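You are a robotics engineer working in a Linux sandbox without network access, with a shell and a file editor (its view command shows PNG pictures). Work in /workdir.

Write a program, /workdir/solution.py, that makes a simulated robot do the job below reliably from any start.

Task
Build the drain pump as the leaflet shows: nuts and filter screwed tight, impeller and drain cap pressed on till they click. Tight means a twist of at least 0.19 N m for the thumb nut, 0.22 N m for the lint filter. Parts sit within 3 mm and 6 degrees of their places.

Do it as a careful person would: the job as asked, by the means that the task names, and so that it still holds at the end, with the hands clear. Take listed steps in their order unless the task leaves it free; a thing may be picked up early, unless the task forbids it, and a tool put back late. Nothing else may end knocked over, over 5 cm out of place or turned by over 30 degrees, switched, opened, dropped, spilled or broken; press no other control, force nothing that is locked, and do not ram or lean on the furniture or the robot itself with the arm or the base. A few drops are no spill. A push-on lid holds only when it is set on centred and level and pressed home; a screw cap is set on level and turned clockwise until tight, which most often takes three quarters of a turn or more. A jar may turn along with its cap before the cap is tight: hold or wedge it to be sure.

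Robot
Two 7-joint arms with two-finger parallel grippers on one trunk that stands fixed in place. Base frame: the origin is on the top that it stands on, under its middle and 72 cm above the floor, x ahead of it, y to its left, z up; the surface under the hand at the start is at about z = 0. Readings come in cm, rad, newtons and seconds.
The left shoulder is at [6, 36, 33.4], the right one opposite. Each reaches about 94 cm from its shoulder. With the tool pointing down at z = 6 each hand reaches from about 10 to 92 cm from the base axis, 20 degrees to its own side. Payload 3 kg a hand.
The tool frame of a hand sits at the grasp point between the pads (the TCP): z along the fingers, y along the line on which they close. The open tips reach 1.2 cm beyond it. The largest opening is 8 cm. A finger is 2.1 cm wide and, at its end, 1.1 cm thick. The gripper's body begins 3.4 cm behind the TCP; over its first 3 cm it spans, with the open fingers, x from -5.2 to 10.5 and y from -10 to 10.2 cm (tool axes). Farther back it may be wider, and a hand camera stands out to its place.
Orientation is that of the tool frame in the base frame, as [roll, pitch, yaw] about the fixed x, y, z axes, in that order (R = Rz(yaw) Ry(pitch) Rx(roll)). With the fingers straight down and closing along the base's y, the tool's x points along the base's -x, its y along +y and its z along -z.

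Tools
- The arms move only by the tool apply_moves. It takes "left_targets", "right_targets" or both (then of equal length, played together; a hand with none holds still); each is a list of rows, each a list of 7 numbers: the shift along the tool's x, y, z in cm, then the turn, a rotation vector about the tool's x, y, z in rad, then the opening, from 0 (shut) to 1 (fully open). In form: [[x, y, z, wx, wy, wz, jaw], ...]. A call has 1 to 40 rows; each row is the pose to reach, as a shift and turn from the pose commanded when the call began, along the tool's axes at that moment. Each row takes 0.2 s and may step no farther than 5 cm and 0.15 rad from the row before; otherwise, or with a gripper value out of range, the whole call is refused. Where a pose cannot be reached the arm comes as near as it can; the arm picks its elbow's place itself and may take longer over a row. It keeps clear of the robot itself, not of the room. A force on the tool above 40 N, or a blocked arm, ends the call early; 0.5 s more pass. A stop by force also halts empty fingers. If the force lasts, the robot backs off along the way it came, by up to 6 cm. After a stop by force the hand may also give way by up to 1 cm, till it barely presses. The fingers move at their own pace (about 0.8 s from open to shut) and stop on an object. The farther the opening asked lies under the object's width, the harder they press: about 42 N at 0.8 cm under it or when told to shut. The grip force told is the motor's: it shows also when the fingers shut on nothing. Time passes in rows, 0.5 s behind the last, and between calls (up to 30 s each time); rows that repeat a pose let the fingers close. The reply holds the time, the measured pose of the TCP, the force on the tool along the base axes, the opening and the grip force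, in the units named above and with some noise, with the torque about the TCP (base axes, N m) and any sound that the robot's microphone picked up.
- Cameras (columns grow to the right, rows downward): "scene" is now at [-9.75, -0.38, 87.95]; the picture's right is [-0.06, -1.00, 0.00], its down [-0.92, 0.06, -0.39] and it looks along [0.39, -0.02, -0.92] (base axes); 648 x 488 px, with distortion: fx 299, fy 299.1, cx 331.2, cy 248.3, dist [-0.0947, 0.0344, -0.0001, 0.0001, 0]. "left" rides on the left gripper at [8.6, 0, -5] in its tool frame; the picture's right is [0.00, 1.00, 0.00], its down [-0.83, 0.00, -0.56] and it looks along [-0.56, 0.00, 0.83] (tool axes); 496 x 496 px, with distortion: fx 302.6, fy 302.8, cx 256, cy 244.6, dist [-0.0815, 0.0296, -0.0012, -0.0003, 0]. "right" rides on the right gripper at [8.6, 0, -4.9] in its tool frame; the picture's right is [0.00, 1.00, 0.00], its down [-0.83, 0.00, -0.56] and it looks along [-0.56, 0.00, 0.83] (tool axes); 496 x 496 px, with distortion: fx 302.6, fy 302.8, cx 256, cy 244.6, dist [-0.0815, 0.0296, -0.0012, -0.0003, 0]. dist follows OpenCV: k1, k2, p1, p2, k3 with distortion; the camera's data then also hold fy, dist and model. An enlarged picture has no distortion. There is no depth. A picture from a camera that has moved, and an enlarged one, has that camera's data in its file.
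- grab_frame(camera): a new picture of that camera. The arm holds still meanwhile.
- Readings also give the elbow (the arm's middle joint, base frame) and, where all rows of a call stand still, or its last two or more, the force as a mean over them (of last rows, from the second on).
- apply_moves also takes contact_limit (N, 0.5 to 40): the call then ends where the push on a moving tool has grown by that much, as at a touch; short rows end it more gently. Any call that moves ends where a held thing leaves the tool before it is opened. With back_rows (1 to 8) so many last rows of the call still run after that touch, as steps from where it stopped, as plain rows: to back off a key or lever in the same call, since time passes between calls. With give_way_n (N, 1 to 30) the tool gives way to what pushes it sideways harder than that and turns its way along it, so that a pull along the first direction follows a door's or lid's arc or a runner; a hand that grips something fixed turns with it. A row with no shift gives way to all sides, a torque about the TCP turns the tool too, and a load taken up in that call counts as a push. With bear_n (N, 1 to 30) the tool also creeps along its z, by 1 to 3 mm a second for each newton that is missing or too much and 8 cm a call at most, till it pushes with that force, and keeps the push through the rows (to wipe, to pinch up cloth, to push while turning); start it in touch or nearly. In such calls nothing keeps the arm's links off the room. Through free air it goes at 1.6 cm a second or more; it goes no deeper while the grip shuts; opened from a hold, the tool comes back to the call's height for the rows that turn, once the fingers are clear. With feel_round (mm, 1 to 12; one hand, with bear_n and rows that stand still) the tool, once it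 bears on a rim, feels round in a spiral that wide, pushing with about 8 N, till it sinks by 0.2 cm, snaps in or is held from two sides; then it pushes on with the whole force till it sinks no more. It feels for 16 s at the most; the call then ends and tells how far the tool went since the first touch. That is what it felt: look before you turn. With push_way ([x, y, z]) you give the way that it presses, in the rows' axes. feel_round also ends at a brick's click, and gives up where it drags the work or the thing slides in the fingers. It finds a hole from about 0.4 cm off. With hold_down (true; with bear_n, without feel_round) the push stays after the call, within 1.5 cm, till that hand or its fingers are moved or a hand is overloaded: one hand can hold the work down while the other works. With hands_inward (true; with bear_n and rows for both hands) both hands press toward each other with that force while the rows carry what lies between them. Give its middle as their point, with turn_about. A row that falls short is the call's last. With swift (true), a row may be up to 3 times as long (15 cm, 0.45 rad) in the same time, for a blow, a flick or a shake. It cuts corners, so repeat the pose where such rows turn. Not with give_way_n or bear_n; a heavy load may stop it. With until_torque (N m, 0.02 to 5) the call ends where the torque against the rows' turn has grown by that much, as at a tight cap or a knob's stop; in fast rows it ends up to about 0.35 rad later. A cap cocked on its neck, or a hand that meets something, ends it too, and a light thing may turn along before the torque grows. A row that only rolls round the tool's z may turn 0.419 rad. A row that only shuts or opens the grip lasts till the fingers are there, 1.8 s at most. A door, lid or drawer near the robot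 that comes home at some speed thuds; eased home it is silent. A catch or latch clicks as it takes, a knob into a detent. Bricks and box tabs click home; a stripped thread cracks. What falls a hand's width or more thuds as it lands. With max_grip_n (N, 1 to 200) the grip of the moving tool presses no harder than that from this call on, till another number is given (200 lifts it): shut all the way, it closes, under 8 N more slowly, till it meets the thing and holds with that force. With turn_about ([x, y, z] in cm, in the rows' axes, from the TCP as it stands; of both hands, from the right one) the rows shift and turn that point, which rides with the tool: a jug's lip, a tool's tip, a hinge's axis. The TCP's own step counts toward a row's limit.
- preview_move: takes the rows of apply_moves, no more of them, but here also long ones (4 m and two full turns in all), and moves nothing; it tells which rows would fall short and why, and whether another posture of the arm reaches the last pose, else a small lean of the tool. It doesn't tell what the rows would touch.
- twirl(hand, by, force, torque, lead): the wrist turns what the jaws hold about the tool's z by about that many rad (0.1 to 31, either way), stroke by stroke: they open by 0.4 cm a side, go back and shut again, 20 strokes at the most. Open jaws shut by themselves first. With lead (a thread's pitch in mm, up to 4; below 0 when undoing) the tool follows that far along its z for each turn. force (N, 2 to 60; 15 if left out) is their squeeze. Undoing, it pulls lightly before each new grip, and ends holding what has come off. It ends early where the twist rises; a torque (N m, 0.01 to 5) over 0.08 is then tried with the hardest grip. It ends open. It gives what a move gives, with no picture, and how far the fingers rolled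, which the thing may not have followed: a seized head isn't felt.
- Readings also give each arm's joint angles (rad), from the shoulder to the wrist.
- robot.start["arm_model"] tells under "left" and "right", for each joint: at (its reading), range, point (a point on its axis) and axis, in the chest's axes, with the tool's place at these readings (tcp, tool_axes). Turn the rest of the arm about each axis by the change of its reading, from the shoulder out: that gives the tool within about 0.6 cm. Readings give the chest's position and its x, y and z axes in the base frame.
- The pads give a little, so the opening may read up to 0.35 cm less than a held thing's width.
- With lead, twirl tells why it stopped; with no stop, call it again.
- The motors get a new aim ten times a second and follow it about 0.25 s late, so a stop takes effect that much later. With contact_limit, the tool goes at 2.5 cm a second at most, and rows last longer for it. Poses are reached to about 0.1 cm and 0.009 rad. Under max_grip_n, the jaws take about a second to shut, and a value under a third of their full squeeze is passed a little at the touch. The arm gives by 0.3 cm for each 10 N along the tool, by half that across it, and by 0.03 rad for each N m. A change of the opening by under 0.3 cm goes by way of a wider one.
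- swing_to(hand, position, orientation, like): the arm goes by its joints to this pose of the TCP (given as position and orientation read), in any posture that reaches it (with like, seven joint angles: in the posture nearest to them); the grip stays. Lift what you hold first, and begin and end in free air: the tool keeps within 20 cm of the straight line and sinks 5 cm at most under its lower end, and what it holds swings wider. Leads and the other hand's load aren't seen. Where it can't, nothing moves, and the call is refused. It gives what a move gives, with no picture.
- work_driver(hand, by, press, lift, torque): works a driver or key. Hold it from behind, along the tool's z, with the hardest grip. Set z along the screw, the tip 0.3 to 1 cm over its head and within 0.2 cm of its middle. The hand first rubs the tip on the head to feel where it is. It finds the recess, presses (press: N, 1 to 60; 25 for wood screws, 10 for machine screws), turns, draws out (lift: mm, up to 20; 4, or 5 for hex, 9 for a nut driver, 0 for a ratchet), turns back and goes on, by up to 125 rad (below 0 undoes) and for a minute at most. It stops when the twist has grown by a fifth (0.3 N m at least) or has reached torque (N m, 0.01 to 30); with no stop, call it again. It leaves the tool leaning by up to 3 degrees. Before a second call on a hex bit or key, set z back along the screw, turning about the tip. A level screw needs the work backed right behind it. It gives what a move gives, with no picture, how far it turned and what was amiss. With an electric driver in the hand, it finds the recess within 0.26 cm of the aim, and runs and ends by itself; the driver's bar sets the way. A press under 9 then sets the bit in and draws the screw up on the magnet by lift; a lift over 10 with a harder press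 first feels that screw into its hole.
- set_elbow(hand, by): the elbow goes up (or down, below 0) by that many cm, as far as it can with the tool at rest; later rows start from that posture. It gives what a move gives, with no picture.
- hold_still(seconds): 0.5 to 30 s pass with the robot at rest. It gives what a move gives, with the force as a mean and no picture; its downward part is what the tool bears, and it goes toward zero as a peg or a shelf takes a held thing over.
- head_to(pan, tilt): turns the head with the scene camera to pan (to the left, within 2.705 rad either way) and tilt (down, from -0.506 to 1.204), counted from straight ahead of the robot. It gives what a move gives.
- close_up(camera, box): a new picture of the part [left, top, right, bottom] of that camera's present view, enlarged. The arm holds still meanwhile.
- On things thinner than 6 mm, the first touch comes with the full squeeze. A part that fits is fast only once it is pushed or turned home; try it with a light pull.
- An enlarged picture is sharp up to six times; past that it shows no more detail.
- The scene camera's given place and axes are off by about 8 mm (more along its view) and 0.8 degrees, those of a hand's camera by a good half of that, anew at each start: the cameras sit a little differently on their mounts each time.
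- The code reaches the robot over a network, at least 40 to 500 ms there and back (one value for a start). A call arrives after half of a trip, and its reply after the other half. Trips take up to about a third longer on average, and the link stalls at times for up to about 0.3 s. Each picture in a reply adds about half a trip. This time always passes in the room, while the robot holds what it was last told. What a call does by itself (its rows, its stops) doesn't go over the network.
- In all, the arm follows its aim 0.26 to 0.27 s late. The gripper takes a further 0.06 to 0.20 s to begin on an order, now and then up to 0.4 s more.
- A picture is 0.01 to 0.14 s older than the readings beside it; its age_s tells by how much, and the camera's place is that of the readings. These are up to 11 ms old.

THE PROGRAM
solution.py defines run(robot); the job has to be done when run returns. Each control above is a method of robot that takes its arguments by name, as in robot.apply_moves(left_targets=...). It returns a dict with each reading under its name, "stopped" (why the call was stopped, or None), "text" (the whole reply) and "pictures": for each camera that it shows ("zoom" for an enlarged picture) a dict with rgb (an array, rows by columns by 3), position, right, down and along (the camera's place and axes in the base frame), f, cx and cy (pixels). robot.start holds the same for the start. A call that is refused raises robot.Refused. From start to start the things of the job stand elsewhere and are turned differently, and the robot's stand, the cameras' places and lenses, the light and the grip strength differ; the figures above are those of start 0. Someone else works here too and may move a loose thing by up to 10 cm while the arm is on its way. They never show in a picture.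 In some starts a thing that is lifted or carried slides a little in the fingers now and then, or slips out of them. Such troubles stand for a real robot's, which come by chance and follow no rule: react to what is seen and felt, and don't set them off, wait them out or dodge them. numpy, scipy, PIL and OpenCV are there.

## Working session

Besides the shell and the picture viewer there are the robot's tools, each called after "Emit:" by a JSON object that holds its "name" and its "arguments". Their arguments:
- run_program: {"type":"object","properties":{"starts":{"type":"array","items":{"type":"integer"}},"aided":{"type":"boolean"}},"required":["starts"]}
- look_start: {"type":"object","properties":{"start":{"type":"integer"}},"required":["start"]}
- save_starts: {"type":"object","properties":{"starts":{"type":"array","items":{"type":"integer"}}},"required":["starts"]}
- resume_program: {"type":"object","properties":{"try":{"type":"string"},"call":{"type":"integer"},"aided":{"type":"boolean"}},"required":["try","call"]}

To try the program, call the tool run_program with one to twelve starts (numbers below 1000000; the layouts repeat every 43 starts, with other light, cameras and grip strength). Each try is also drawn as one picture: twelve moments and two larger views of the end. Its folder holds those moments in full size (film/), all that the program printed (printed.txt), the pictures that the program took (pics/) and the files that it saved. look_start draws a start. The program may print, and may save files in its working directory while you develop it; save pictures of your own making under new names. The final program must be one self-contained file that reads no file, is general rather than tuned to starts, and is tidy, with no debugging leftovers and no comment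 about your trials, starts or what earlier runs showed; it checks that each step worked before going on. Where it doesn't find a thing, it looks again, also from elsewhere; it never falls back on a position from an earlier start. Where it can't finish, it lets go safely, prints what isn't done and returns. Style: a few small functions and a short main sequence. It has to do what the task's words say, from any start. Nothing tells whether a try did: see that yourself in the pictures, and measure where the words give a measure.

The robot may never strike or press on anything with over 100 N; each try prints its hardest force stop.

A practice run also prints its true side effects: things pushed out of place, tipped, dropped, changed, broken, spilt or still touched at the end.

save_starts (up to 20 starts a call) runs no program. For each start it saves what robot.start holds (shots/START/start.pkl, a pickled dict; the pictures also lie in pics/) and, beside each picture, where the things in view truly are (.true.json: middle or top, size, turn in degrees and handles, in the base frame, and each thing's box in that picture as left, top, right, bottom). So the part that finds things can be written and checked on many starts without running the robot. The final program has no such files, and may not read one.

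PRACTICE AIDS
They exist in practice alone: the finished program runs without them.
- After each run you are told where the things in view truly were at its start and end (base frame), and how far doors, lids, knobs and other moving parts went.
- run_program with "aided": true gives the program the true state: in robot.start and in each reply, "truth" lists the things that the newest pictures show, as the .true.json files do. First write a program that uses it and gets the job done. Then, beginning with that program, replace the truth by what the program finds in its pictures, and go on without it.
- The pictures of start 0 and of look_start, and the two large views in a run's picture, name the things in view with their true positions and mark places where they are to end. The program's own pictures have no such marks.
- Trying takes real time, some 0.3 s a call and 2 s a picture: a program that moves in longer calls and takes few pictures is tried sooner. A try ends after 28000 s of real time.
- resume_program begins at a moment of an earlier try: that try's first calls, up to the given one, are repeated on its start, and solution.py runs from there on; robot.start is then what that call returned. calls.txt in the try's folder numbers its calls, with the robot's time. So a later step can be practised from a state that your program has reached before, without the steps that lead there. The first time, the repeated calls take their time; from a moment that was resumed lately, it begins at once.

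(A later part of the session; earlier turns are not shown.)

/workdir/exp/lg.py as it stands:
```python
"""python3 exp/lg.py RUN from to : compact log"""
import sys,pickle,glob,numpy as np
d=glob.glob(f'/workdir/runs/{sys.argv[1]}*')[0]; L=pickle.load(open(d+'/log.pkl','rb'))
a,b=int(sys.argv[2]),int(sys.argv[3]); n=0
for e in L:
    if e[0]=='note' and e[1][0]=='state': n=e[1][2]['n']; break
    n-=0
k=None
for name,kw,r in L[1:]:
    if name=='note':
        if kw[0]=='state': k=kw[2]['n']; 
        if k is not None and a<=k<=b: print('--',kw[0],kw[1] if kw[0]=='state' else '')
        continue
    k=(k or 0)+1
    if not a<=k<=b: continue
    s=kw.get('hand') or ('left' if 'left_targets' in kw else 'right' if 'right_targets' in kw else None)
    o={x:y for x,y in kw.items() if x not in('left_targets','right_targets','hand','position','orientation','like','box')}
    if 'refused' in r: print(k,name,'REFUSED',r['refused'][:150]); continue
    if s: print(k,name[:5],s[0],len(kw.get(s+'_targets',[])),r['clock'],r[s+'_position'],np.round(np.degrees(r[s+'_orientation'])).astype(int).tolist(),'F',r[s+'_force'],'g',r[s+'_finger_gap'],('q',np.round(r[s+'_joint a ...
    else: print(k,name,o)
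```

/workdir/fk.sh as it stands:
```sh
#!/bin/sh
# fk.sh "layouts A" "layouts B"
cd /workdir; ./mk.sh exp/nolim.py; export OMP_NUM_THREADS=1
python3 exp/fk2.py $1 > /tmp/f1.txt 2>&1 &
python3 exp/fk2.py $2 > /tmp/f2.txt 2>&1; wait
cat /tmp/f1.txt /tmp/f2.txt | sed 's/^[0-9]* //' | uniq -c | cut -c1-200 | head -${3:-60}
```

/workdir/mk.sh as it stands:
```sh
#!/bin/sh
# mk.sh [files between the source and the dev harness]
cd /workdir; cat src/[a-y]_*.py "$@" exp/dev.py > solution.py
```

```bash
cd /workdir; cat src/h_find.py exp/dev.py exp/nolim.py
```

```text
# ---------------------------------------------------------------- finding things

def find_motor(views, guesses, reach, shape=MOTOR, camera=None):
    """The motor's place near one of some guesses, and how well it fits."""
    motor = match(views[0], shape, guesses, reach)[0]
    motor = match(views[0], shape, [motor @ spin(yaw) for yaw in range(-9, 10, 3)], 1.5, moved(COILS, motor))[0]
    return refine(views, shape, motor, [1, 1, 0, 0, 0, .05], moved(COILS, motor), .8, camera)


def likeness(cell, view, colour):
    """How like a colour each pixel is, once the light on the table is allowed for."""
    table = view.ground(np.mgrid[0:1:30j, 0:1:30j].reshape(2, -1).T * view.size, 0)
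    table = table[table[:, 0] <= max(48, np.percentile(table[:, 0], 20))]
    light = np.median(view.colours(table) - np.log(np.where(cell.on_board(table)[:, None] > 0, BLUE, WOOD) + 4), 0)
    red, green, blue = (np.log(view.rgb + 4) - light - np.log(np.add(colour, 4))).transpose(2, 0, 1)
    return np.exp(-((red + green + blue) / 2.4) ** 2 - ((red - green) / .12) ** 2 - ((blue - green) / .2) ** 2)


def find_leaflet(cell, view):
    """The leaflet's place: where a strip of paper as wide as it stands on the table."""
    spots, paper = np.mgrid[48:70, -35:36, 0:1].reshape(3, -1).T, likeness(cell, view, PAPER)
    strips = spots[:, None] + np.outer(np.linspace(-20.5, 20.5, 30), (0, 1, 0))
    shares = np.array([(lookup(paper, *view.pixels(strips + (x, 0, z)).T[::-1]) * view.shows(strips + (x, 0, z)).T).mean(0)
                       for x, z in ((-9.3, .8), (-8.8, 2.2), (-8.2, 4), (-11.2, 0), (-12.2, 0))])
    return refine([view], LEAFLET, pose(spots[((1, 1, 1, -1, -1) @ shares).argmax()]), [2, 2, 0, 0, 0, .1], reach=2)[0]


def survey(cell):
    """Finds the motor, the board and the leaflet with the scene camera, and gives its pictures of the table."""
    for pan in 0, .3, -.3:
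        cell.scene.aim(pan)
        views = [cell.scene.look((33, y, 0), 22) for y in (0, 33, -33)]
        guesses = [shift(x, y, 1) for x in (22, 30, 38) for y in range(-24, 25, 8)]
        cell.motor, score = find_motor(views, guesses, 5, camera=cell.scene)
        print('   survey %.2f' % score)  # dev
        if score > .5:
            board = match(views[0], BOARD + RAILS + CUP, [cell.motor], 10)[0]
            cell.board = refine(views, BOARD + RAILS + CUP, board, [1, 1, 0, 0, 0, .05], reach=1)[0]
            cell.leaflet = find_leaflet(cell, cell.scene.look((58, 0, 0), 38))
            return views
    raise Trouble("the motor is not to be seen")


def look_from(cell, arm, point, distance, radius, yaw=None, pitches=(0, 20, -15, 40)):
    """A hand camera's picture of a point, with the camera's side toward yaw if it can be."""
    turns = np.array([(around, pitch) for pitch in pitches for around in range(0, 360, 15)])
    tools = [pose(point) @ hand_down(*turn) @ shift(z=-distance) for turn in turns]
    costs = abs(turns[:, 1] - pitches[0]) / 20 + (0 if yaw is None else abs((turns[:, 0] - yaw + 180) % 360 - 180) / 15)
    cell.travel(arm, tools, costs)
    return cell.cameras[arm].look(point, radius)


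def calibrate_hand(cell, arm):
    for distance in 20, 24:
        views = [look_from(cell, arm, cell.motor[:3, 3] + 7 * UP, distance, 11, yaw, (pitch, 10))
                 for yaw, pitch in ((90, 0), (180, 25), (270, 0))]
        motor, score = calibrate(views, cell.motor)
        print('   calib', arm.side, '%.2f' % score, motor[:3, 3], '%.2f' % heading(motor[:3, 0]))  # dev
        if score > .45:
            cell.motor = motor
            return
        cell.cameras[arm].error = np.eye(4)
        refind_motor(cell, arm)
    raise Trouble(f"the {arm.side} camera does not make out the motor")


def refind_motor(cell, arm):
    """Looks for the motor afresh, for it stands loose and may have been pushed or turned."""
    for yaw, enough in (90, .5), (270, .47), (180, .43), (0, .38):
        view = look_from(cell, arm, cell.motor[:3, 3] + 7 * UP, 26, 19, yaw)
        for reach, turns in (1, [0]), (11, range(-40, 41, 8)), (4, range(0, 360, 9)):
            motor, score = find_motor([view], [cell.motor @ spin(turn) for turn in turns], reach, cell.pump())
            print('   refind %.2f' % score, motor[:3, 3], '%.2f' % heading(motor[:3, 0]))  # dev
            if score > enough:
                cell.motor = motor
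                return
    raise Trouble("the motor is not to be seen")


def surroundings(cell, part, spot, reach):
    """The bodies within reach of a spot that may hide some of a part."""
    near = [other for other in cell.loose(part) if norm(other.centre() - spot) < reach + other.radius]
    pump = moved(cell.pump(part) + COILS, cell.motor) if norm(spot - cell.motor[:3, 3]) < reach + 15 else []
    return moved(BOARD, cell.board) + pump + [body for other in near for body in moved(other.shape, other.place)]


def promise(cell, part, view, spots):
    """How likely it is that what shows at some spots is a part that lies about, and not something known."""
    eye, pixels = view.place[:3, 3], view.pixels(spots)
    free = (spots[:, 0] > 2) & (spots[:, 0] < cell.leaflet[0, 3] + 4) & (norm(abs(spots[:, :2]) - (6, 36)) > 9)
    free &= norm(spots[:, :2]) > 9.5
    free &= ~LEAFLET[0].moved(cell.leaflet).hides(view.ground(pixels, 0), eye)
    for body in surroundings(cell, part, UP, 99) + view.screens:
        free[free] = ~body.hides(spots[free], eye)
    for other in cell.loose(part):
        free &= norm(view.ground(pixels, other.centre()[2]) - other.centre()) > other.girth[2] / 2 + .3
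    doubtful = MOTOR[1].moved(cell.motor).hides(view.ground(pixels, 1), eye)
    for arm in cell.arms:
        if arm is not view.camera.arm:
            doubtful |= (norm(np.cross(arm.links() - eye, unit(spots - eye)[:, None])) < 7.5).any(1)
    return free * np.where(doubtful, .25, 1)


def sightings(cell, part, views):
    """The spots in some views that stand out by a part's colour, each with its view, the plainest first."""
    found, kept = [], []
    for view in views:
        like = likeness(cell, view, part.colour)
        size = .25 * part.girth[2] * view.f / norm(view.place[:3, 3] - view.ground(view.middle, 0))
        blobs = cv2.GaussianBlur(like, (0, 0), size) - cv2.GaussianBlur(like, (0, 0), 2.5 * size)
        peaks = (blobs == ndimage.maximum_filter(blobs, int(5 * size))) & (blobs > .03)
        pixels = np.argwhere(peaks)[:, ::-1]
        spots = view.ground(pixels, 1 + np.mean(part.girth[:2]))
        room = (np.minimum(pixels, view.size - pixels).min(1) / size - 1).clip(0, 4) / 4
        found += zip(blobs[peaks] * room * promise(cell, part, view, spots), spots, [view] * len(spots))
    for strength, spot, view in sorted(found, key=lambda entry: -entry[0]):
        if strength > .01 and all(norm(spot - other) > 1.5 for other, _ in kept):
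            kept.append((spot, view))
    return kept


def resting(part, spot, floor, tilt):
    """The places in which a part may lie over a spot."""
    places = []
    for azimuth in range(0, 360, 20) if tilt % 180 else [0]:
        for turn in range(0, part.period, 45 if tilt % 180 else 15):
            place = spin(azimuth) @ tip(tilt) @ spin(turn)
            place = shift(*(spot - part.centre(place))[:2]) @ place
            places.append(shift(z=floor - carry(place, part.skin)[:, 2].min()) @ place)
    return places


def buried(cell, part, place):
    """The share of a part that would be in or under the pump."""
    points = carry(place, part.skin[::len(part.skin) // 40])
    return np.any([body.hides(points, points[0] + 99 * UP) for body in moved(cell.pump(part) + COILS, cell.motor)], 0).mean()


def polish(cell, part, views, place):
    """Fits a part to some views from nearly the right place; one that stands on either end is put on its floor."""
    others, turn = surroundings(cell, part, part.centre(place), 6), .2 * (part.period > 1)
    place, score = refine(views, part.shape, place, [.5, .5, .3, .15, .15, turn], others, .3)
    if norm(place[:3, 3] - cell.motor[:3, 3]) < 14 and buried(cell, part, place) > .4:
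        return place, 0.
    if angle(place[:3, 2], UP) > 90 and part.two_sided:
        place = place @ pose(2 * part.middle) @ tip(180)
    lean = angle(place[:3, 2], UP * np.sign(place[2, 2]))
    if lean < 7:
        foot = carry(place, part.skin[np.sign(place[2, 2]) * (part.skin - part.middle)[:, 2] < .02 - part.middle[2]]) * (1, 1, 0)
        height = part.middle[2] - np.percentile(cell.ground().above(foot, 0), 10)
        if part.centre(place)[2] > height + 3:
            return place, score
        level = pose(views[0].ground(views[0].pixels(part.centre(place)[None])[0], height)) @ spin(heading(place[:3, 0]))
        level = level @ pose(rotvec=(np.pi * (place[2, 2] < 0), 0, 0)) @ pose(-part.middle)
        level, level_score = refine(views, part.shape, level, [.5, .5, .01, 0, 0, turn], others, .3)
        if level_score > score - .08 or lean < 4:
            return level, level_score
    return place, score


def locate(cell, part, views, spot, reach, tilts):
    """How a part lies within reach of a spot, with one of some tilts, and how well that fits the views."""
    others, fits = surroundings(cell, part, spot, reach + 4), []
    floors = np.unique(np.round(-cell.ground().above(ball(spot, reach) * (1, 1, 0), 0)))
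    for tilt, floor in product(tilts, floors):
        for place in match(views[0], part.shape, resting(part, spot, floor, tilt), reach, others)[:2]:
            if tilt % 180 or part.period > 1:
                centre, rolls = pose(part.centre(place)), (-15, 0, 15) if tilt % 180 and part.period > 1 else (0,)
                turned = [centre @ spin(turn) @ inv(centre) @ place @ spin(roll) for turn in range(-9, 10, 3) for roll in rolls]
                place = match(views[0], part.shape, turned, .5, others)[0]
            place, _ = refine(views[:1], part.shape, place, [.5, .5, .05, .15, .15, .2 * (part.period > 1)], others, .3)
            fits.append(polish(cell, part, views, place))
    return max(fits, key=lambda fit: fit[1])


def make_out(cell, part, views, spot, reach):
    """Like locate, but for any way of lying."""
    fits = [polish(cell, part, views, part.place)]
    for tilts in (0, 180), (20, *part.lies), (45, 115, 135, 160):
        fits.append(locate(cell, part, views, spot, reach, [tilt for tilt in tilts if tilt <= 90 or not part.two_sided]))
        place, score = max(fits, key=lambda fit: fit[1] + .03 * (abs(fit[0][2, 2]) > .999))
        if score > part.plain and (0 not in tilts or not 5 < angle(place[:3, 2], UP) < 175):
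            break
    return place, score


def candidates(cell, part, views, tilts, count):
    """The places at which a part may show in some views, each with its merit, the best first."""
    fits = []
    for spot, view in sightings(cell, part, views)[:count]:
        place, score = locate(cell, part, [view], spot, 1 + part.girth[2] / 3, tilts)
        score *= promise(cell, part, view, part.centre(place)[None])[0] ** .15
        fits.append((place, score - .04 * len(fits)))
        if score > part.plain:
            break
    return sorted(fits, key=lambda fit: -fit[1])


def note_parts(cell, views):
    """Notes where the parts lie: first those that stand upright, then the others.  The rotor, much like a nut, is last."""
    for upright, enough in (True, .56), (False, .42):
        for part in sorted(cell.parts, key=lambda part: part.shape is ROTOR):
            fits = part.lost and candidates(cell, part, views, (0,) if upright else (20, 180, *part.lies), 4)
            if fits and fits[0][1] > enough:
                part.place, part.lost = fits[0][0], False
                print('   noted', part.name, '%.2f' % fits[0][1], part.centre(), round(part.tilt))  # dev


def lookouts(cell, spot):
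    """Sets of pictures: from the head around a spot, then of the whole table, then from the hands, piece by piece."""
    cell.park()
    yield [cell.scene.look(spot, 14)]
    yield [cell.scene.look((x, y, 0), 15) for x in (22, 44) for y in range(-48, 49, 24)]
    pieces = np.array([spot * [1, 1, 0], *product((17, 33, 49), range(-54, 55, 18), [0])])
    hidden = (abs(pieces[:, 1]) > 50) & (pieces[:, 0] < 40)
    for piece in pieces[np.argsort(np.minimum(norm(pieces - spot), np.where(hidden, 15, 999)), kind="stable")]:
        try:
            yield [look_from(cell, cell.nearer_arm(piece), piece, 27, 15, heading(piece - cell.motor[:3, 3]))]
        except Trouble as trouble:
            print("Cannot look there:", trouble)


def prepare(cell):
    """Gets to know the workplace and the errors of the cameras."""
    cell.clear_the_view()
    views, seen = survey(cell), cell.motor
    for arm in sorted(cell.arms, key=lambda arm: arm is cell.nearer_arm(seen[:3, 3])):
        calibrate_hand(cell, arm)
    error = cell.motor @ inv(seen)
    cell.scene.error = inv(views[0].told) @ error @ views[0].place
    cell.board, cell.leaflet = error @ cell.board, error @ cell.leaflet
    note_parts(cell, views)


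# ---- dev only: logs every call and reply, checkpoints, resume
import pickle as _pk, time as _tm, traceback as _tb, base64 as _b64, zlib as _zl, builtins as _bi
class _Log:
    def __init__(s,robot):
        s._r=robot; s.clock=0; s.start=robot.start; s.Refused=robot.Refused; s.n=0; s.reading=robot.start
        if _RESUME:
            s.start=dict(_RESUME['start']); s.start['pictures']={k:dict(v,rgb=np.zeros((488,648,3) if k=='scene' else (496,496,3),np.uint8)) for k,v in s.start['pictures'].items()}; s.n=_RESUME['n']; s.reading=_RESUME['reading']
        s.log=[('start',{},s._strip(s.start))]
    def _strip(s,r):
        r=dict(r)
        if 'pictures' in r: r['pictures']={k:{a:b for a,b in v.items() if a!='rgb'} for k,v in r['pictures'].items()}
        return r
    def __getattr__(s,n):
        def call(**kw):
            if s.clock>LIMIT: raise TimeoutError
            try: r=getattr(s._r,n)(**kw)
            except s.Refused as e: s.n+=1; s.log.append((n,kw,{'refused':str(e)})); raise
            s.n+=1; s.log.append((n,kw,s._strip(r))); s.last=r
            if 'clock' in r: s.clock=r['clock']; s.reading=s._strip(r)
            return r
        return call
    def note(s,*a): s.log.append(('note',a,{}))
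_RESUME=_pk.loads(_zl.decompress(_b64.b64decode(_STATE))) if '_STATE' in globals() else None
def _state(cell):
    return dict(n=cell.robot.n,reading=cell.robot.reading,motor=cell.motor,board=cell.board,leaflet=cell.leaflet,arm=cell.arm and cell.arm.side,
        parts=[(p.place,p.mounted,p.lost) for p in cell.parts],errors=[c.error for c in[*cell.cameras.values(),cell.scene]],mounts=[c.mount for c in[*cell.cameras.values(),cell.scene]],openings=[a.opening for a in cell.arms],
        held=cell.held and cell.parts.index(cell.held),in_hand=cell.in_hand)
def _restore(cell,S):
    cell.motor,cell.board,cell.leaflet,cell.in_hand=S['motor'],S['board'],S['leaflet'],S['in_hand']; cell.held=None if S['held'] is None else cell.parts[S['held']]
    for p,(a,b,c) in zip(cell.parts,S['parts']): p.place,p.mounted,p.lost=a,b,c
    for c,e,m in zip([*cell.cameras.values(),cell.scene],S['errors'],S['mounts']): c.error,c.mount=e,m
    for a,o in zip(cell.arms,S['openings']):
        a.opening=o; a.read(S['reading'])
        if a.side==S['arm']: cell.arm=a
def checkpoint(cell,name): cell.robot.note('state',name,_state(cell)); print('#',cell.robot.n,name,'t',cell.robot.clock)
def rel(cell,P):
    Q=inv(cell.motor)@P; return '%s t%.1f'%(Q[:3,3],angle(Q[:3,2],UP))
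def why(r): return (r['stopped'] or '')[:200].split('): ')[-1].split('; the comm')[0][:60]
SKIP=globals().get('SKIP',()); GO_ON=globals().get('GO_ON',True); LIMIT=globals().get('LIMIT',2300)
_out=[]
def print(*a,end='\n'):
    _out.append((str(_LG[0].n) if _LG and (not _out or _out[-1].endswith('\n')) else '')+' '+' '.join(map(str,a))+end)
    if a and str(a[0])[0] not in ' #sg' or str(a[:1])[2:7]=='start': _bi.print(_LG[0].n if _LG else '',*a,end=end)
_LG=[]
_prepare,_install,_run=prepare,install,run
def prepare(cell):
    if _RESUME: _restore(cell,_RESUME)
    else: _prepare(cell)
def install(cell,part):
    if not part.mounted:
        checkpoint(cell,part.name)
        try: _install(cell,part)
        except Missing as e:
            if not GO_ON: raise
            print('FAILED',e); cell.held=None
def run(robot):
    np.set_printoptions(precision=2,suppress=True,linewidth=170)
    lg=_Log(robot); t=_tm.time(); _LG.append(lg)
    try: _run(lg)
    except Exception: print(_tb.format_exc()[-500:])
    _pk.dump(lg.log,open('log.pkl','wb')); print('calls',lg.n,'clock',lg.clock,'real',round(_tm.time()-t),'cpu',round(_tm.process_time())); open('out.txt','w').write(''.join(_out))
LIMIT=9999
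```

```bash
cd /workdir; cat exp/fk3.py; cat exp/fk2.py | head -60; export OMP_NUM_THREADS=1; ./mk.sh exp/nolim.py; timeout 500 python3 exp/fk3.py 120 135 2>&1 | tail -40
```

```text
"""random placements of one part with the kinematic fake: python3 exp/fk3.py first last [v]"""
import sys,time; A=sys.argv[1:]
exec(open('/workdir/exp/fk2.py').read().split("for n in args:")[0])
np.set_printoptions(precision=1,suppress=True,linewidth=170)
def scene(seed):
    rng=np.random.default_rng(seed); os.chdir('/workdir'); f=Fake(int(rng.choice([0,1,2,3,4,7,9,10,12,16,19]))); os.chdir('/tmp/fk')
    G['_out'].clear(); G['_LG'].clear(); lg=G['_Log'](f); G['_LG'].append(lg); cell=g.Cell(lg); survey(cell); cell.clear_the_view()
    k=int(rng.integers(11)); part=cell.parts[k]
    for p in cell.parts[:k]: p.mounted=True; p.lost=False
    for p in cell.parts[k+1:]:
        if p.lost: p.place=shift(50,cell.motor[1,3]+45-3*cell.parts.index(p)); p.lost=False
    part.lost=True; room=cell.room(part)
    while 1:
        spot=np.array([rng.uniform(11,54),cell.motor[1,3]+rng.uniform(-38,38),0])
        if rng.random()<.25: spot[:2]=np.array([6,36*rng.choice([-1,1])])+rng.uniform(12.3,24)*spin(rng.uniform(-70,70))[:2,0]
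        tilt=rng.choice([0,0,0]+([180,part.lies[0],part.lies[0]] if part.lies else []))
        floor=float(cell.on_board(spot[None])[0]>0); P=g.resting(part,spot,floor,tilt); P=P[rng.integers(len(P))]
        pts=g.carry(P,part.skin)
        if abs(spot[1]-cell.motor[1,3])<40 and spot[0]>11 and g.norm(abs(pts[:,:2])-(6,36)).min()>9.3 and -.01<room.above(pts,.5).min() and abs(cell.on_board(spot[None])[0])>part.girth[2]/2: break
    part.place,part.lost=P,False
    return cell,part,spot,tilt
if __name__=='__main__':
  _p=G['_bi'].print
  for seed in (map(int,A[0].split(",")) if "," in A[0] else range(int(A[0]),int(A[1]))):
    cell,part,spot,tilt=scene(seed); t=time.time(); c0=cell.robot.clock
    try: g.pick_up(cell,part); g.put_in(cell,part); g.let_go(cell); cell.park(); res='ok'
    except (g.Trouble,g.Missing) as e: res='FAIL '+str(e)
    grips=[' '.join(l.split()[-3:]) for l in G['_out'] if ' near ' in l]
    print(seed,res,part.name,spot[:2],'rel',(spot-cell.motor[:3,3])[:2],'r%.0f'%g.norm(abs(spot[:2])-(6,36)),'t',tilt,'az%d'%g.heading(part.place[:3,2]),len(grips),'%ds'%(cell.robot.clock-c0),'%ds'%(time.time()-t),grips if res!='ok' else '',flush=True)
    if len(A)>2: print(''.join(G['_out']))
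"""planning sweep with a kinematic fake: python3 exp/fk2.py LAYOUT..."""
import sys; args=sys.argv[1:]; exec(open('/workdir/exp/fake.py').read().split("if __name__")[0])
import os; os.makedirs('/tmp/fk',exist_ok=True)
g=type('g',(),{})(); g.__dict__=G; pose,shift,spin,tip=g.pose,g.shift,g.spin,g.tip
NAMES={'magnet rotor':'rotor','brass bearing':'bearing','shaft seal':'shaft seal','impeller':'impeller','red housing seal':'red seal','pump housing':'housing','thumb nut':'nut','green filter seal':'green seal','lint filter':'filter','drain cap':'drain cap'}
C=[]
def survey(cell):
    C[:]=[cell]
    for t in cell.robot._r.truth:
        c=np.array(t['centre'])
        if 'leaflet' in t['name']: cell.leaflet=shift(c[0]+1,c[1],0)@spin(t['yaw']+90)
        if 'red' in t['name']: cell.motor=cell.board=shift(c[0]-3,c[1]-21.5,1)
        for p in cell.parts:
            if p.lost and p.name.endswith(NAMES.get(t['name'],'?')):
                p.place=pose(c)@spin(t['yaw']+90)@tip(t['tilt'])@pose(-p.middle); p.lost=False
                if t['tilt']: p.place=shift(z=t['foot_top_z'][0]-g.carry(p.place,p.skin)[:,2].min())@p.place
                break
    for p in cell.parts:
        if not p.lost and 1<p.tilt<60:
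            c=p.centre(); r=c-cell.motor[:3,3]; az=180 if r[0]<-10.5 else 0 if r[0]>14.8 and abs(r[1])<31 else 90*np.sign(r[1])
            p.place=pose(c)@spin(az)@tip(p.tilt)@pose(-p.middle)
        if not p.lost and p.tilt>1: p.place=shift(z=-g.carry(p.place,p.skin)[:,2].min())@p.place
    return [cell.scene.look((33,0,0),9)]
def settle_part(cell,part,*a):
    if getattr(part,'relaid',0):
        part.relaid=0; c=part.centre(); floor=float(cell.on_board(c[None])[0]>0)
        part.place=g.resting(part,c,floor,0 if part.tilt<45 else part.lies[0])[0]
    return part.place,1
_su=g.set_up
def set_up(cell,part,**k): _su(cell,part,**k); part.relaid=1
def search(cell,part): raise g.Missing('search '+part.name)
G.update(survey=survey,calibrate=lambda v,m:(m,1),note_parts=lambda *a:None,make_out=settle_part,polish=lambda c,p,v,P:(P,1),refine=lambda v,s,p,*a,**k:(p,1),set_up=set_up,search=search,
  match=lambda v,s,ps,*a:list(ps),find_motor=lambda v,gs,*a,**k:(gs[len(gs)//2],1))
_take=g.take
def take(cell,part,grip): cell.robot._r.width=grip.width-.1; _take(cell,part,grip)
G['take']=take
_am=Fake.apply_moves
def am(s,**kw):
    r=_am(s,**kw); k='left' if 'left_targets' in kw else 'right'
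    if kw[k+'_targets'][-1][6]==0: s.state[k+'_finger_gap']=r[k+'_finger_gap']=getattr(s,'width',0)
    if 'bear_n' in kw: r['heard']='snap'
    r[k+'_moment']=[0,0,1]
    if 'until_torque' in kw and np.random.rand()<.4: r['stopped']='torque'
    return r
Fake.apply_moves=am; Fake.twirl=lambda s,**k:dict(s.state,stopped='rose to the torque')
Fake.hold_still=lambda s,**k:dict(s.state,stopped=None,left_moment=[0,0,1],right_moment=[0,0,1])
for n in args:
    os.chdir('/workdir'); f=Fake(n); os.chdir('/tmp/fk'); G['_out'].clear(); G['_LG'].clear(); print('layout',n,flush=True); G['run'](f); os.rename('out.txt',f'out{n}.txt')
    print('  relays',[l.split('set up')[1].strip() for l in G['_out'] if 'set up' in l],flush=True)
120 ok filter [ 13.5 -16.9] rel [-17.  -18.9] r20 t 0 az90 1 42s 3s 
121 ok left nut [23.8 31.6] rel [-6.7 24.6] r18 t 0 az71 2 61s 15s 
122 ok filter [ 20.3 -24.7] rel [-10.2 -36.7] r18 t 74 az0 2 88s 7s 
123 ok right nut [ 17.1 -17.3] rel [ -8.4 -19.3] r22 t 0 az-150 1 41s 3s 
124 ok green seal [44.8 47.7] rel [14.3 35.7] r41 t 0 az153 2 81s 18s 
125 ok filter [ 22.7 -40.8] rel [ -7.8 -37.8] r17 t 0 az0 2 64s 12s 
126 ok rotor [15.4 26.1] rel [-15.1  24.1] r14 t 0 az102 2 83s 13s 
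127 ok rotor [ 20.  -18.3] rel [ -5.5 -15.3] r23 t 92 az-168 2 70s 27s 
128 ok right nut [16.6 14.8] rel [-13.9  32.8] r24 t 0 az90 2 80s 13s 
129 ok red seal [ 31.4 -33.1] rel [  0.9 -25.1] r26 t 0 az9 2 73s 23s 
130 ok red seal [ 30.6 -55.3] rel [  0.1 -37.3] r31 t 0 az-60 2 79s 18s 
131 ok right nut [ 19.7 -16.5] rel [ -5.8 -13.5] r24 t 0 az90 1 40s 4s 
132 ok bearing [23.5 49. ] rel [-7. 37.] r22 t 55 az82 2 82s 13s 
133 ok drain cap [ 33.  -13.6] rel [  7.5 -10.6] r35 t 90 az159 2 75s 29s 
134 ok drain cap [12.7 -1. ] rel [-17.8 -13. ] r36 t 90 az113 2 72s 26s 
```

```bash
cd /workdir; timeout 560 ./fk.sh "0 3 4" "10 12 19" 2>&1 | tail -40
```

```text
      1 layout 0
      2 !! row unreachable right [25.5   2.   22.83] [[ 1.1  -0.2   0.    2.6   0.    0.75  4.92]]
      2 !! row unreachable right [25.5   2.   19.83] [[ 1.1  -0.14  0.    2.62  0.    0.66  4.92]]
      1 !! row unreachable right [25.5   2.   19.83] [[ 1.1  -0.14  0.    2.62  0.    0.66  8.06]]
      2 !! row unreachable right [25.5   2.   19.83] [[ 1.1  -0.14  0.    2.62  0.    0.66  8.09]]
      1 !! row unreachable right [25.5   2.   25.83] [[ 1.1  -0.26  0.    2.56  0.    0.84  8.09]]
      1 calls 501 clock 657.3618184549163 real 110 cpu 104
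      1  relays ['[48.   28.    0.41] 0 -0.15', '[46.  28.   0.9] 0 -0.15', '[ 32.   -14.     2.15] 0 -0.15', '[ 34.   -16.     4.54] 0 -0.15', '[ 34.   -16.     2.27] 43 -0.15']
      1 layout 3
      2 !! row unreachable left [30.5   2.   22.83] [[ 0.95 -0.23 -0.    2.62 -0.    0.75 -6.49]]
      2 !! row unreachable left [30.5   2.   19.83] [[ 0.95 -0.16 -0.    2.64 -0.    0.66 -6.49]]
      1 calls 383 clock 458.90597403005285 real 55 cpu 154
      1  relays ['[ 34.   -16.     4.54] 0 -0.15']
      1 layout 4
      1 calls 441 clock 545.6041173103908 real 78 cpu 226
      1  relays ['[30.   12.    1.92] 0 -0.15', '[24.  16.   1.9] 0 -0.15', '[ 36.   -22.     4.54] 0 -0.15']
      1 layout 10
      1 Trying again: the left arm finds no way there
      1 FAILED search right nut
      1 FAILED search filter
      1 calls 394 clock 470.75244876110156 real 85 cpu 80
      1  relays ['[24.   0.   1.9] 0 -0.15', '[ 36.   -36.     5.01] 0 -0.15', '[ 40.   -36.     2.15] 0 -0.15', '[ 40.   -38.     1.95] 0 -0.15']
      1 layout 12
      1 calls 478 clock 592.1715937668628 real 135 cpu 204
      1  relays ['[ 44.   -36.     1.36] 81 -0.15', '[ 44.   -34.     0.91] 0 -0.15', '[ 38.   -34.     0.41] 0 -0.15', '[ 40.  -34.    0.9] 0 -0.15', '[40.   -4.    1.82] 0 -0.15']
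      1 layout 19
      1 calls 521 clock 666.0521040224635 real 162 cpu 360
      1  relays ['[32.   26.    1.75] 0 -0.15', '[38.   -6.    2.63] 113 -0.15', '[38.   -6.    2.15] 0 -0.15', '[40.   -6.    1.82] 0 -0.15', '[ 36.   -10.     4.55] 0 -0.15', '[24.   -6.    2.06] 10
```

```bash
cd /workdir; for d in runs/032_*; do echo == $d; grep -E "nudge|twirl|roll |RESULT .*(nut|filter)" $d/out.txt | cut -c1-150 | awk '{print}' | head -70; done 2>/dev/null | head -150
```

```text
== runs/032_start105
490    twirl 17.91 12.008 6 3.76 None 
491    twirl 17.73 12.008 6 3.77 None 
492    twirl 17.51 12.008 5 3.76 None 
493    twirl 17.47 2.618 3 3.75 None it turns too hard, or the strokes slip, at about 0.24 N m
504    twirl 17.55 7.138 5 3.86 None the twist at the wrist rose to the torque asked for
508    RESULT left nut True 0.07
534    twirl 17.90 12.008 5 3.75 None 
535    twirl 17.69 12.008 6 3.76 None 
536    twirl 17.56 7.313 7 3.79 None it turns too hard, or the strokes slip, at about 0.21 N m
550    twirl 17.62 12.008 5 3.81 None 
551    twirl 17.57 12.008 7 3.79 None 
552    twirl 17.98 9.617 8 5.76 None the twist at the wrist rose to the torque asked for
559    RESULT right nut True 0.05
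566    nudge 17.65 q7 -3.22 [7.5, -1.1, -0.1] [-0.01, -0.09, 0.23] None 
567    nudge 17.65 q7 -3.19 [6.8, 1.3, 0.4] [0.03, -0.03, 0.17] None 
568    nudge 17.65 q7 -3.15 [6.5, 1.6, 0.6] [0.01, -0.15, 0.11] None 
569    nudge 17.65 q7 -3.10 [6.8, -0.7, 0.1] [0.02, -0.02, 0.15] None 
570    nudge 17.65 q7 -3.06 [7.1, 1.4, 1.3] [0.06, 0.01, 0.14] None 
571    nudge 17.62 q7 -3.03 [5.6, -1.8, 1.4] [0.0, 0.0, 0.07] None 
572    nudge 17.63 q7 -2.99 [7.3, -1.5, -0.6] [-0.03, -0.03, 0.08] None 
573    nudge 17.63 q7 -2.95 [6.0, -1.3, -0.7] [0.03, -0.02, 0.07] None 
574    nudge 17.63 q7 -2.92 [5.0, -1.9, -0.5] [-0.07, -0.09, 0.11] None 
575    nudge 17.64 q7 -2.87 [7.6, -0.7, 0.3] [-0.01, 0.0, 0.15] None 
576    nudge 17.63 q7 -2.84 [7.3, -1.3, 1.2] [0.01, -0.04, 0.19] None 
577    nudge 17.65 q7 -2.80 [7.5, -1.3, -0.4] [-0.01, -0.05, 0.34] None 
682    roll 19.38 q7 -0.28 [-2.6, 4.0, 8.9] [-0.06, -0.05, 0.04] None 
683    roll 19.28 q7 1.76 [2.3, 3.8, -1.1] [-0.06, -0.19, 0.04] None 
687    roll 18.93 q7 1.65 [-1.0, 4.8, 2.7] [-0.15, -0.17, 0.02] None 
691    roll 18.59 q7 1.52 [-3.8, 6.3, 1.1] [-0.1, 0.18, 0.04] None 
695    roll 18.21 q7 0.03 [-3.3, -2.5, 5.1] [0.18, -0.05, -0.05] None the torque grew by the amount asked
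696    nudge 18.21 q7 0.06 [-0.9, 3.1, 0.0] [-0.08, -0.09, 0.24] None 
697    nudge 18.21 q7 0.09 [-0.7, 2.1, 0.3] [-0.05, -0.05, 0.38] None 
704    RESULT filter True 0.03
== runs/032_start86
387    twirl 17.96 12.008 5 3.82 None 
388    twirl 17.65 12.008 6 3.83 None 
389    twirl 17.60 12.008 5 3.82 None 
390    twirl 17.47 3.386 4 3.8 None the twist at the wrist rose to the torque asked for
394    RESULT left nut True 0.09
425    twirl 17.81 12.008 6 3.81 None 
426    twirl 17.66 12.008 5 3.81 None 
427    twirl 17.46 10.594 6 3.81 None 
428    twirl 17.50 8.919 8 3.84 None the twist at the wrist rose to the torque asked for
432    RESULT right nut True 0.03
444    nudge 17.72 q7 -0.88 [-5.2, 3.3, 0.8] [0.01, -0.06, 0.26] None 
445    nudge 17.72 q7 -0.92 [-3.5, -0.1, 0.6] [-0.05, -0.14, 0.3] None 
539    roll 19.95 q7 -2.66 [-6.2, 4.9, 3.3] [-0.05, -0.06, 0.05] None 
540    roll 19.90 q7 -3.32 [-4.0, 5.5, 3.4] [0.02, -0.01, 0.0] None 
544    roll 19.65 q7 -3.21 [-6.8, 9.0, 5.4] [-0.05, -0.11, 0.04] None 
549    roll 19.57 q7 -3.11 [-7.0, 5.2, 4.7] [-0.09, -0.02, 0.01] None 
554    roll 19.37 q7 -2.98 [-5.1, 1.3, 5.4] [0.0, 0.03, -0.05] None 
555    roll 19.36 q7 -3.15 [-0.8, 0.0, -0.3] [-0.03, 0.03, -0.09] None the torque grew by the amount asked
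556    nudge 19.36 q7 -3.18 [-0.4, -0.5, 0.1] [0.01, -0.02, 0.3] None 
557    nudge 19.36 q7 -3.21 [-0.8, 0.4, 3.5] [0.02, 0.03, 0.28] None 
558    nudge 19.36 q7 -3.25 [-0.1, -0.4, -0.5] [0.02, 0.01, 0.52] None 
562    RESULT filter True 0.03
== runs/032_start89
313    twirl 18.11 12.008 5 3.76 None 
314    twirl 17.82 12.008 5 3.76 None 
315    twirl 17.61 12.008 6 3.76 None 
316    twirl 17.46 5.742 6 3.73 None the twist at the wrist rose to the torque asked for
320    RESULT left nut True 0.01
350    twirl 17.94 12.008 5 3.77 None 
351    twirl 17.79 12.008 5 3.77 None 
352    twirl 17.60 12.008 5 3.77 None 
353    twirl 17.56 2.723 4 3.77 None the twist at the wrist rose to the torque asked for
357    RESULT right nut True 0.01
369    nudge 17.81 q7 -1.25 [-0.1, -1.2, 1.5] [-0.06, 0.01, 0.23] None 
370    nudge 17.81 q7 -1.29 [-1.2, 4.4, 4.1] [0.03, -0.02, 0.27] None 
544    roll 19.73 q7 -2.54 [5.9, -5.2, 2.8] [0.06, 0.03, 0.03] None 
545    roll 19.71 q7 -3.34 [4.9, -7.6, 2.9] [0.08, 0.12, 0.03] None 
549    roll 19.27 q7 -3.22 [1.0, -7.8, 5.7] [0.16, 0.17, -0.02] None 
554    roll 18.84 q7 -3.09 [0.8, -8.4, 4.9] [0.2, 0.3, -0.01] None 
559    roll 18.49 q7 -2.96 [0.0, 0.2, 0.4] [0.12, 0.06, 0.0] None the torque grew by the amount asked
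560    nudge 18.49 q7 -2.99 [-0.8, 0.1, 3.7] [0.0, 0.0, 0.15] None 
561    nudge 18.49 q7 -3.02 [0.0, -0.6, 0.3] [-0.01, 0.05, 0.24] None 
562    nudge 18.49 q7 -3.06 [-1.4, 0.3, 0.5] [-0.03, -0.02, 0.42] None 
566    RESULT filter True 0.01
== runs/032_start90
365    twirl 18.11 12.008 5 3.82 None 
366    twirl 17.84 12.008 5 3.83 None 
367    twirl 17.54 12.008 5 3.8 None 
368    twirl 17.40 5.952 4 3.8 None the twist at the wrist rose to the torque asked for
372    RESULT left nut True 0.02
411    twirl 17.94 12.008 5 3.81 None 
412    twirl 17.70 12.008 5 3.8 None 
413    twirl 17.36 12.008 5 3.79 None 
414    twirl 17.45 12.008 6 3.76 None 
415    twirl 17.47 5.655 6 3.87 None the twist at the wrist rose to the torque asked for
422    RESULT right nut True -0.02
430    nudge 17.61 q7 -3.15 [-3.3, 0.0, 1.5] [0.06, 0.12, 0.23] None 
431    nudge 17.60 q7 -3.11 [-4.1, 0.8, 0.5] [-0.04, 0.01, 0.3] None 
535    roll 19.40 q7 -2.55 [-4.8, 4.0, 5.1] [-0.33, -0.31, 0.06] None 
536    roll 19.32 q7 -3.35 [-6.1, 5.5, 2.9] [-0.35, -0.05, 0.03] None 
540    roll 19.06 q7 -3.21 [-5.0, 4.7, 4.0] [-0.29, -0.22, 0.03] None 
544    roll 18.71 q7 -3.07 [-5.3, 4.5, 5.7] [-0.49, -0.21, -0.01] None 
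549    roll 18.49 q7 -1.51 [-3.5, -5.7, 1.2] [0.16, 0.3, 0.0] None the torque grew by the amount asked
550    nudge 18.49 q7 -1.55 [-2.0, -4.9, -0.4] [0.28, 0.29, 0.05] None 
551    nudge 18.48 q7 -1.58 [-5.6, -4.9, -0.1] [0.41, 0.31, 0.29] None 
552    nudge 18.48 q7 -1.62 [-5.8, -3.9, 0.7] [0.56, 0.29, 0.37] None 
559    RESULT filter True 0.17
== runs/032_start93
737    twirl 17.88 12.008 6 3.79 None 
738    twirl 17.58 12.008 6 3.79 None 
739    twirl 17.36 12.008 5 3.79 None 
740    twirl 17.24 5.952 4 3.76 None the twist at the wrist rose to the torque asked for
744    RESULT right nut True 0.03
757    nudge 3.41 q7 -0.56 [1.2, -0.2, 0.3] [-0.02, -0.01, 0.03] None 
758    nudge 3.42 q7 -0.59 [-0.1, -0.8, -0.1] [0.0, 0.01, 0.04] None 
759    nudge 3.39 q7 -0.62 [-0.1, -0.2, 0.0] [0.01, -0.01, -0.02] None 
760    nudge 3.27 q7 -0.65 [0.2, 0.5, -0.5] [0.01, 0.01, -0.02] None 
761    nudge 3.38 q7 -0.69 [0.1, 0.0, 0.0] [-0.01, 0.0, 0.04] None 
762    nudge 3.38 q7 -0.72 [0.4, -0.3, 0.4] [0.01, -0.02, 0.01] None 
763    nudge 3.39 q7 -0.75 [0.7, -0.5, -0.3] [0.0, 0.02, -0.01] None 
764    nudge 3.34 q7 -0.78 [0.0, 0.4, 0.0] [0.0, 0.0, -0.03] None 
765    nudge 3.31 q7 -0.81 [-1.0, 0.5, -0.1] [0.0, 0.01, -0.01] None 
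766    nudge 3.31 q7 -0.85 [-0.5, 0.1, 0.4] [-0.02, 0.02, 0.02] None 
767    nudge 3.32 q7 -0.88 [-0.1, -0.3, 0.0] [0.03, -0.02, 0.02] None 
768    nudge 3.35 q7 -0.91 [-0.6, -0.5, 0.0] [0.01, -0.01, -0.03] None 
769    twirl 3.35 0.0 0 0.0 None the jaws are shut, and hold nothing
== runs/032_start95
338    twirl 17.90 12.008 5 3.77 None 
339    twirl 17.68 12.008 5 3.78 None 
340    twirl 17.51 12.008 5 3.78 None 
341    twirl 17.42 9.285 5 3.77 None the twist at the wrist rose to the torque asked for
345    RESULT left nut True 0.02
426    twirl 18.03 12.008 6 3.75 None 
427    twirl 17.91 12.008 5 3.75 None 
428    twirl 17.68 10.263 6 3.74 None it turns too hard, or the strokes slip, at about 0.19 N m
448    twirl 17.83 12.008 5 3.7 None 
449    twirl 17.94 12.008 5 3.79 None 
450    twirl 18.03 4.136 4 3.76 None the twist at the wrist rose to the torque asked for
459    RESULT right nut True 0.02
469    nudge 17.70 q7 1.24 [0.0, -2.7, 0.8] [0.12, 0.0, 0.19] None 
470    nudge 17.69 q7 1.20 [0.2, -2.3, -0.3] [0.19, -0.02, 0.21] None 
471    nudge 17.68 q7 1.15 [0.0, 0.2, 0.4] [-0.05, -0.06, 0.26] None 
472    nudge 17.68 q7 1.11 [-0.1, 1.9, 3.0] [0.06, -0.04, 0.24] None 
473    nudge 17.68 q7 1.07 [0.8, -3.2, -0.7] [0.01, -0.03, 0.23] None 
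474    nudge 17.69 q7 1.03 [3.3, -3.7, 0.5] [0.02, -0.03, 0.15] None 
475    nudge 17.69 q7 0.99 [1.5, -4.2, -0.2] [0.0, -0.02, 0.2] None 
476    nudge 17.69 q7 0.95 [3.2, -3.6, -0.4] [-0.04, 0.01, 0.08] None 
477    nudge 17.69 q7 0.90 [2.7, -3.7, 0.6] [0.0, -0.01, 0.06] None 
478    nudge 17.68 q7 0.87 [2.4, -2.5, 2.1] [-0.11, -0.01, 0.08] None 
479    nudge 17.68 q7 0.83 [1.3, -3.1, -0.2] [-0.17, -0.03, 0.02] None 
480    nudge 17.68 q7 0.79 [0.3, -4.7, 0.0] [-0.07, 0.09, 0.02] None 
481    twirl 17.62 12.008 8 3.74 None 
482    twirl 17.46 12.008 7 3.81 None 
483    twirl 17.47 3.857 5 3.83 None the twist at the wrist rose to the torque asked for
556    roll 19.38 q7 -2.47 [-3.3, 1.6, 2.1] [-0.21, -0.17, 0.04] None 
```

```bash
cd /workdir; ls runs/032_start90; cat runs/032_start90/printed.txt | tail -20; grep -n -A30 "filter held" runs/032_start90/out.txt | cut -c1-170 | head -60; python3 exp/lg.py runs/032_start90 528 560 | cut -c1-220
```

```text
calls.txt
film
film.png
log.pkl
out.txt
pics
printed.txt
solution.py
472 Trying again: the fingers have met something at the filter
613 calls 613 clock 1615.0 real 2677 cpu 250
178:518 # 518 filter held t 1418.1
179-522    held 0.75 [ 0.01  0.03 -0.06] [ 0.41 -0.16 -0.44]
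180-523    motor 0.46 [0.12 0.05 0.01] -2.96  guide 0.56 [-0.    0.01  6.6 ] 
181-525    held 0.77 [ 0.02  0.02 -0.02] [ 0.04  0.1  -0.04]
182-526    motor 0.46 [0.12 0.05 0.01] -2.96  guide 0.56 [-0.    0.01  6.61] 
183-533    down 0.97 [ 0.1   0.12 11.81] t0.2
184-533 # 533 filter in t 1441.2
185-535    roll 19.40 q7 -2.55 [-4.8, 4.0, 5.1] [-0.33, -0.31, 0.06] None 
186-536    roll 19.32 q7 -3.35 [-6.1, 5.5, 2.9] [-0.35, -0.05, 0.03] None 
187-539    gap 1.21
188-540    roll 19.06 q7 -3.21 [-5.0, 4.7, 4.0] [-0.29, -0.22, 0.03] None 
189-543    gap 1.23
190-544    roll 18.71 q7 -3.07 [-5.3, 4.5, 5.7] [-0.49, -0.21, -0.01] None 
191-548    gap 4.61
192-549    roll 18.49 q7 -1.51 [-3.5, -5.7, 1.2] [0.16, 0.3, 0.0] None the torque grew by the amount asked
193-550    nudge 18.49 q7 -1.55 [-2.0, -4.9, -0.4] [0.28, 0.29, 0.05] None 
194-551    nudge 18.48 q7 -1.58 [-5.6, -4.9, -0.1] [0.41, 0.31, 0.29] None 
195-552    nudge 18.48 q7 -1.62 [-5.8, -3.9, 0.7] [0.56, 0.29, 0.37] None 
196-556    motor 0.18 [-0.03 -0.01  0.  ] -2.91     refind 0.70 [29.03 -2.27  1.03] 1.68
197-559 sits 0.68 [-0.04 -0.03 11.  ] t0.4
198-559    RESULT filter True 0.17
199-559 # 559 drain cap t 1496.5
200-562    far 0.62 [ 27.45 -19.73   2.02] 0
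201-565    far 0.62 [ 27.45 -19.72   2.02] 0
202-569    near 0.51 0.47 [ 27.47 -19.74   2.02] 0 left final 160
203-574    gap 1.67 1.8 False
204-575 # 575 drain cap held t 1544.7
205-579    held 0.82 [ 0.41  0.01 -0.17] [ 0.27 -1.06 -0.  ]
206-580    motor 0.40 [-0.04 -0.02  0.01] 1.76  guide 0.75 [-0.01  0.    6.6 ] 
207-582    held 0.79 [ 0.05 -0.03  0.  ] [-0.04 -0.62  0.  ]
208-583    motor 0.35 [-0.03 -0.02  0.  ] 1.77  guide 0.75 [-0.02  0.    6.6 ] Traceback (most recent call last):
  File "/workdir/exp/lg.py", line 3, in <module>
    d=glob.glob(f'/workdir/runs/{sys.argv[1]}*')[0]; L=pickle.load(open(d+'/log.pkl','rb'))
      ~~~~~~~~~~~~~~~~~~~~~~~~~~~~~~~~~~~~~~~~~~^^^
IndexError: list index out of range
```

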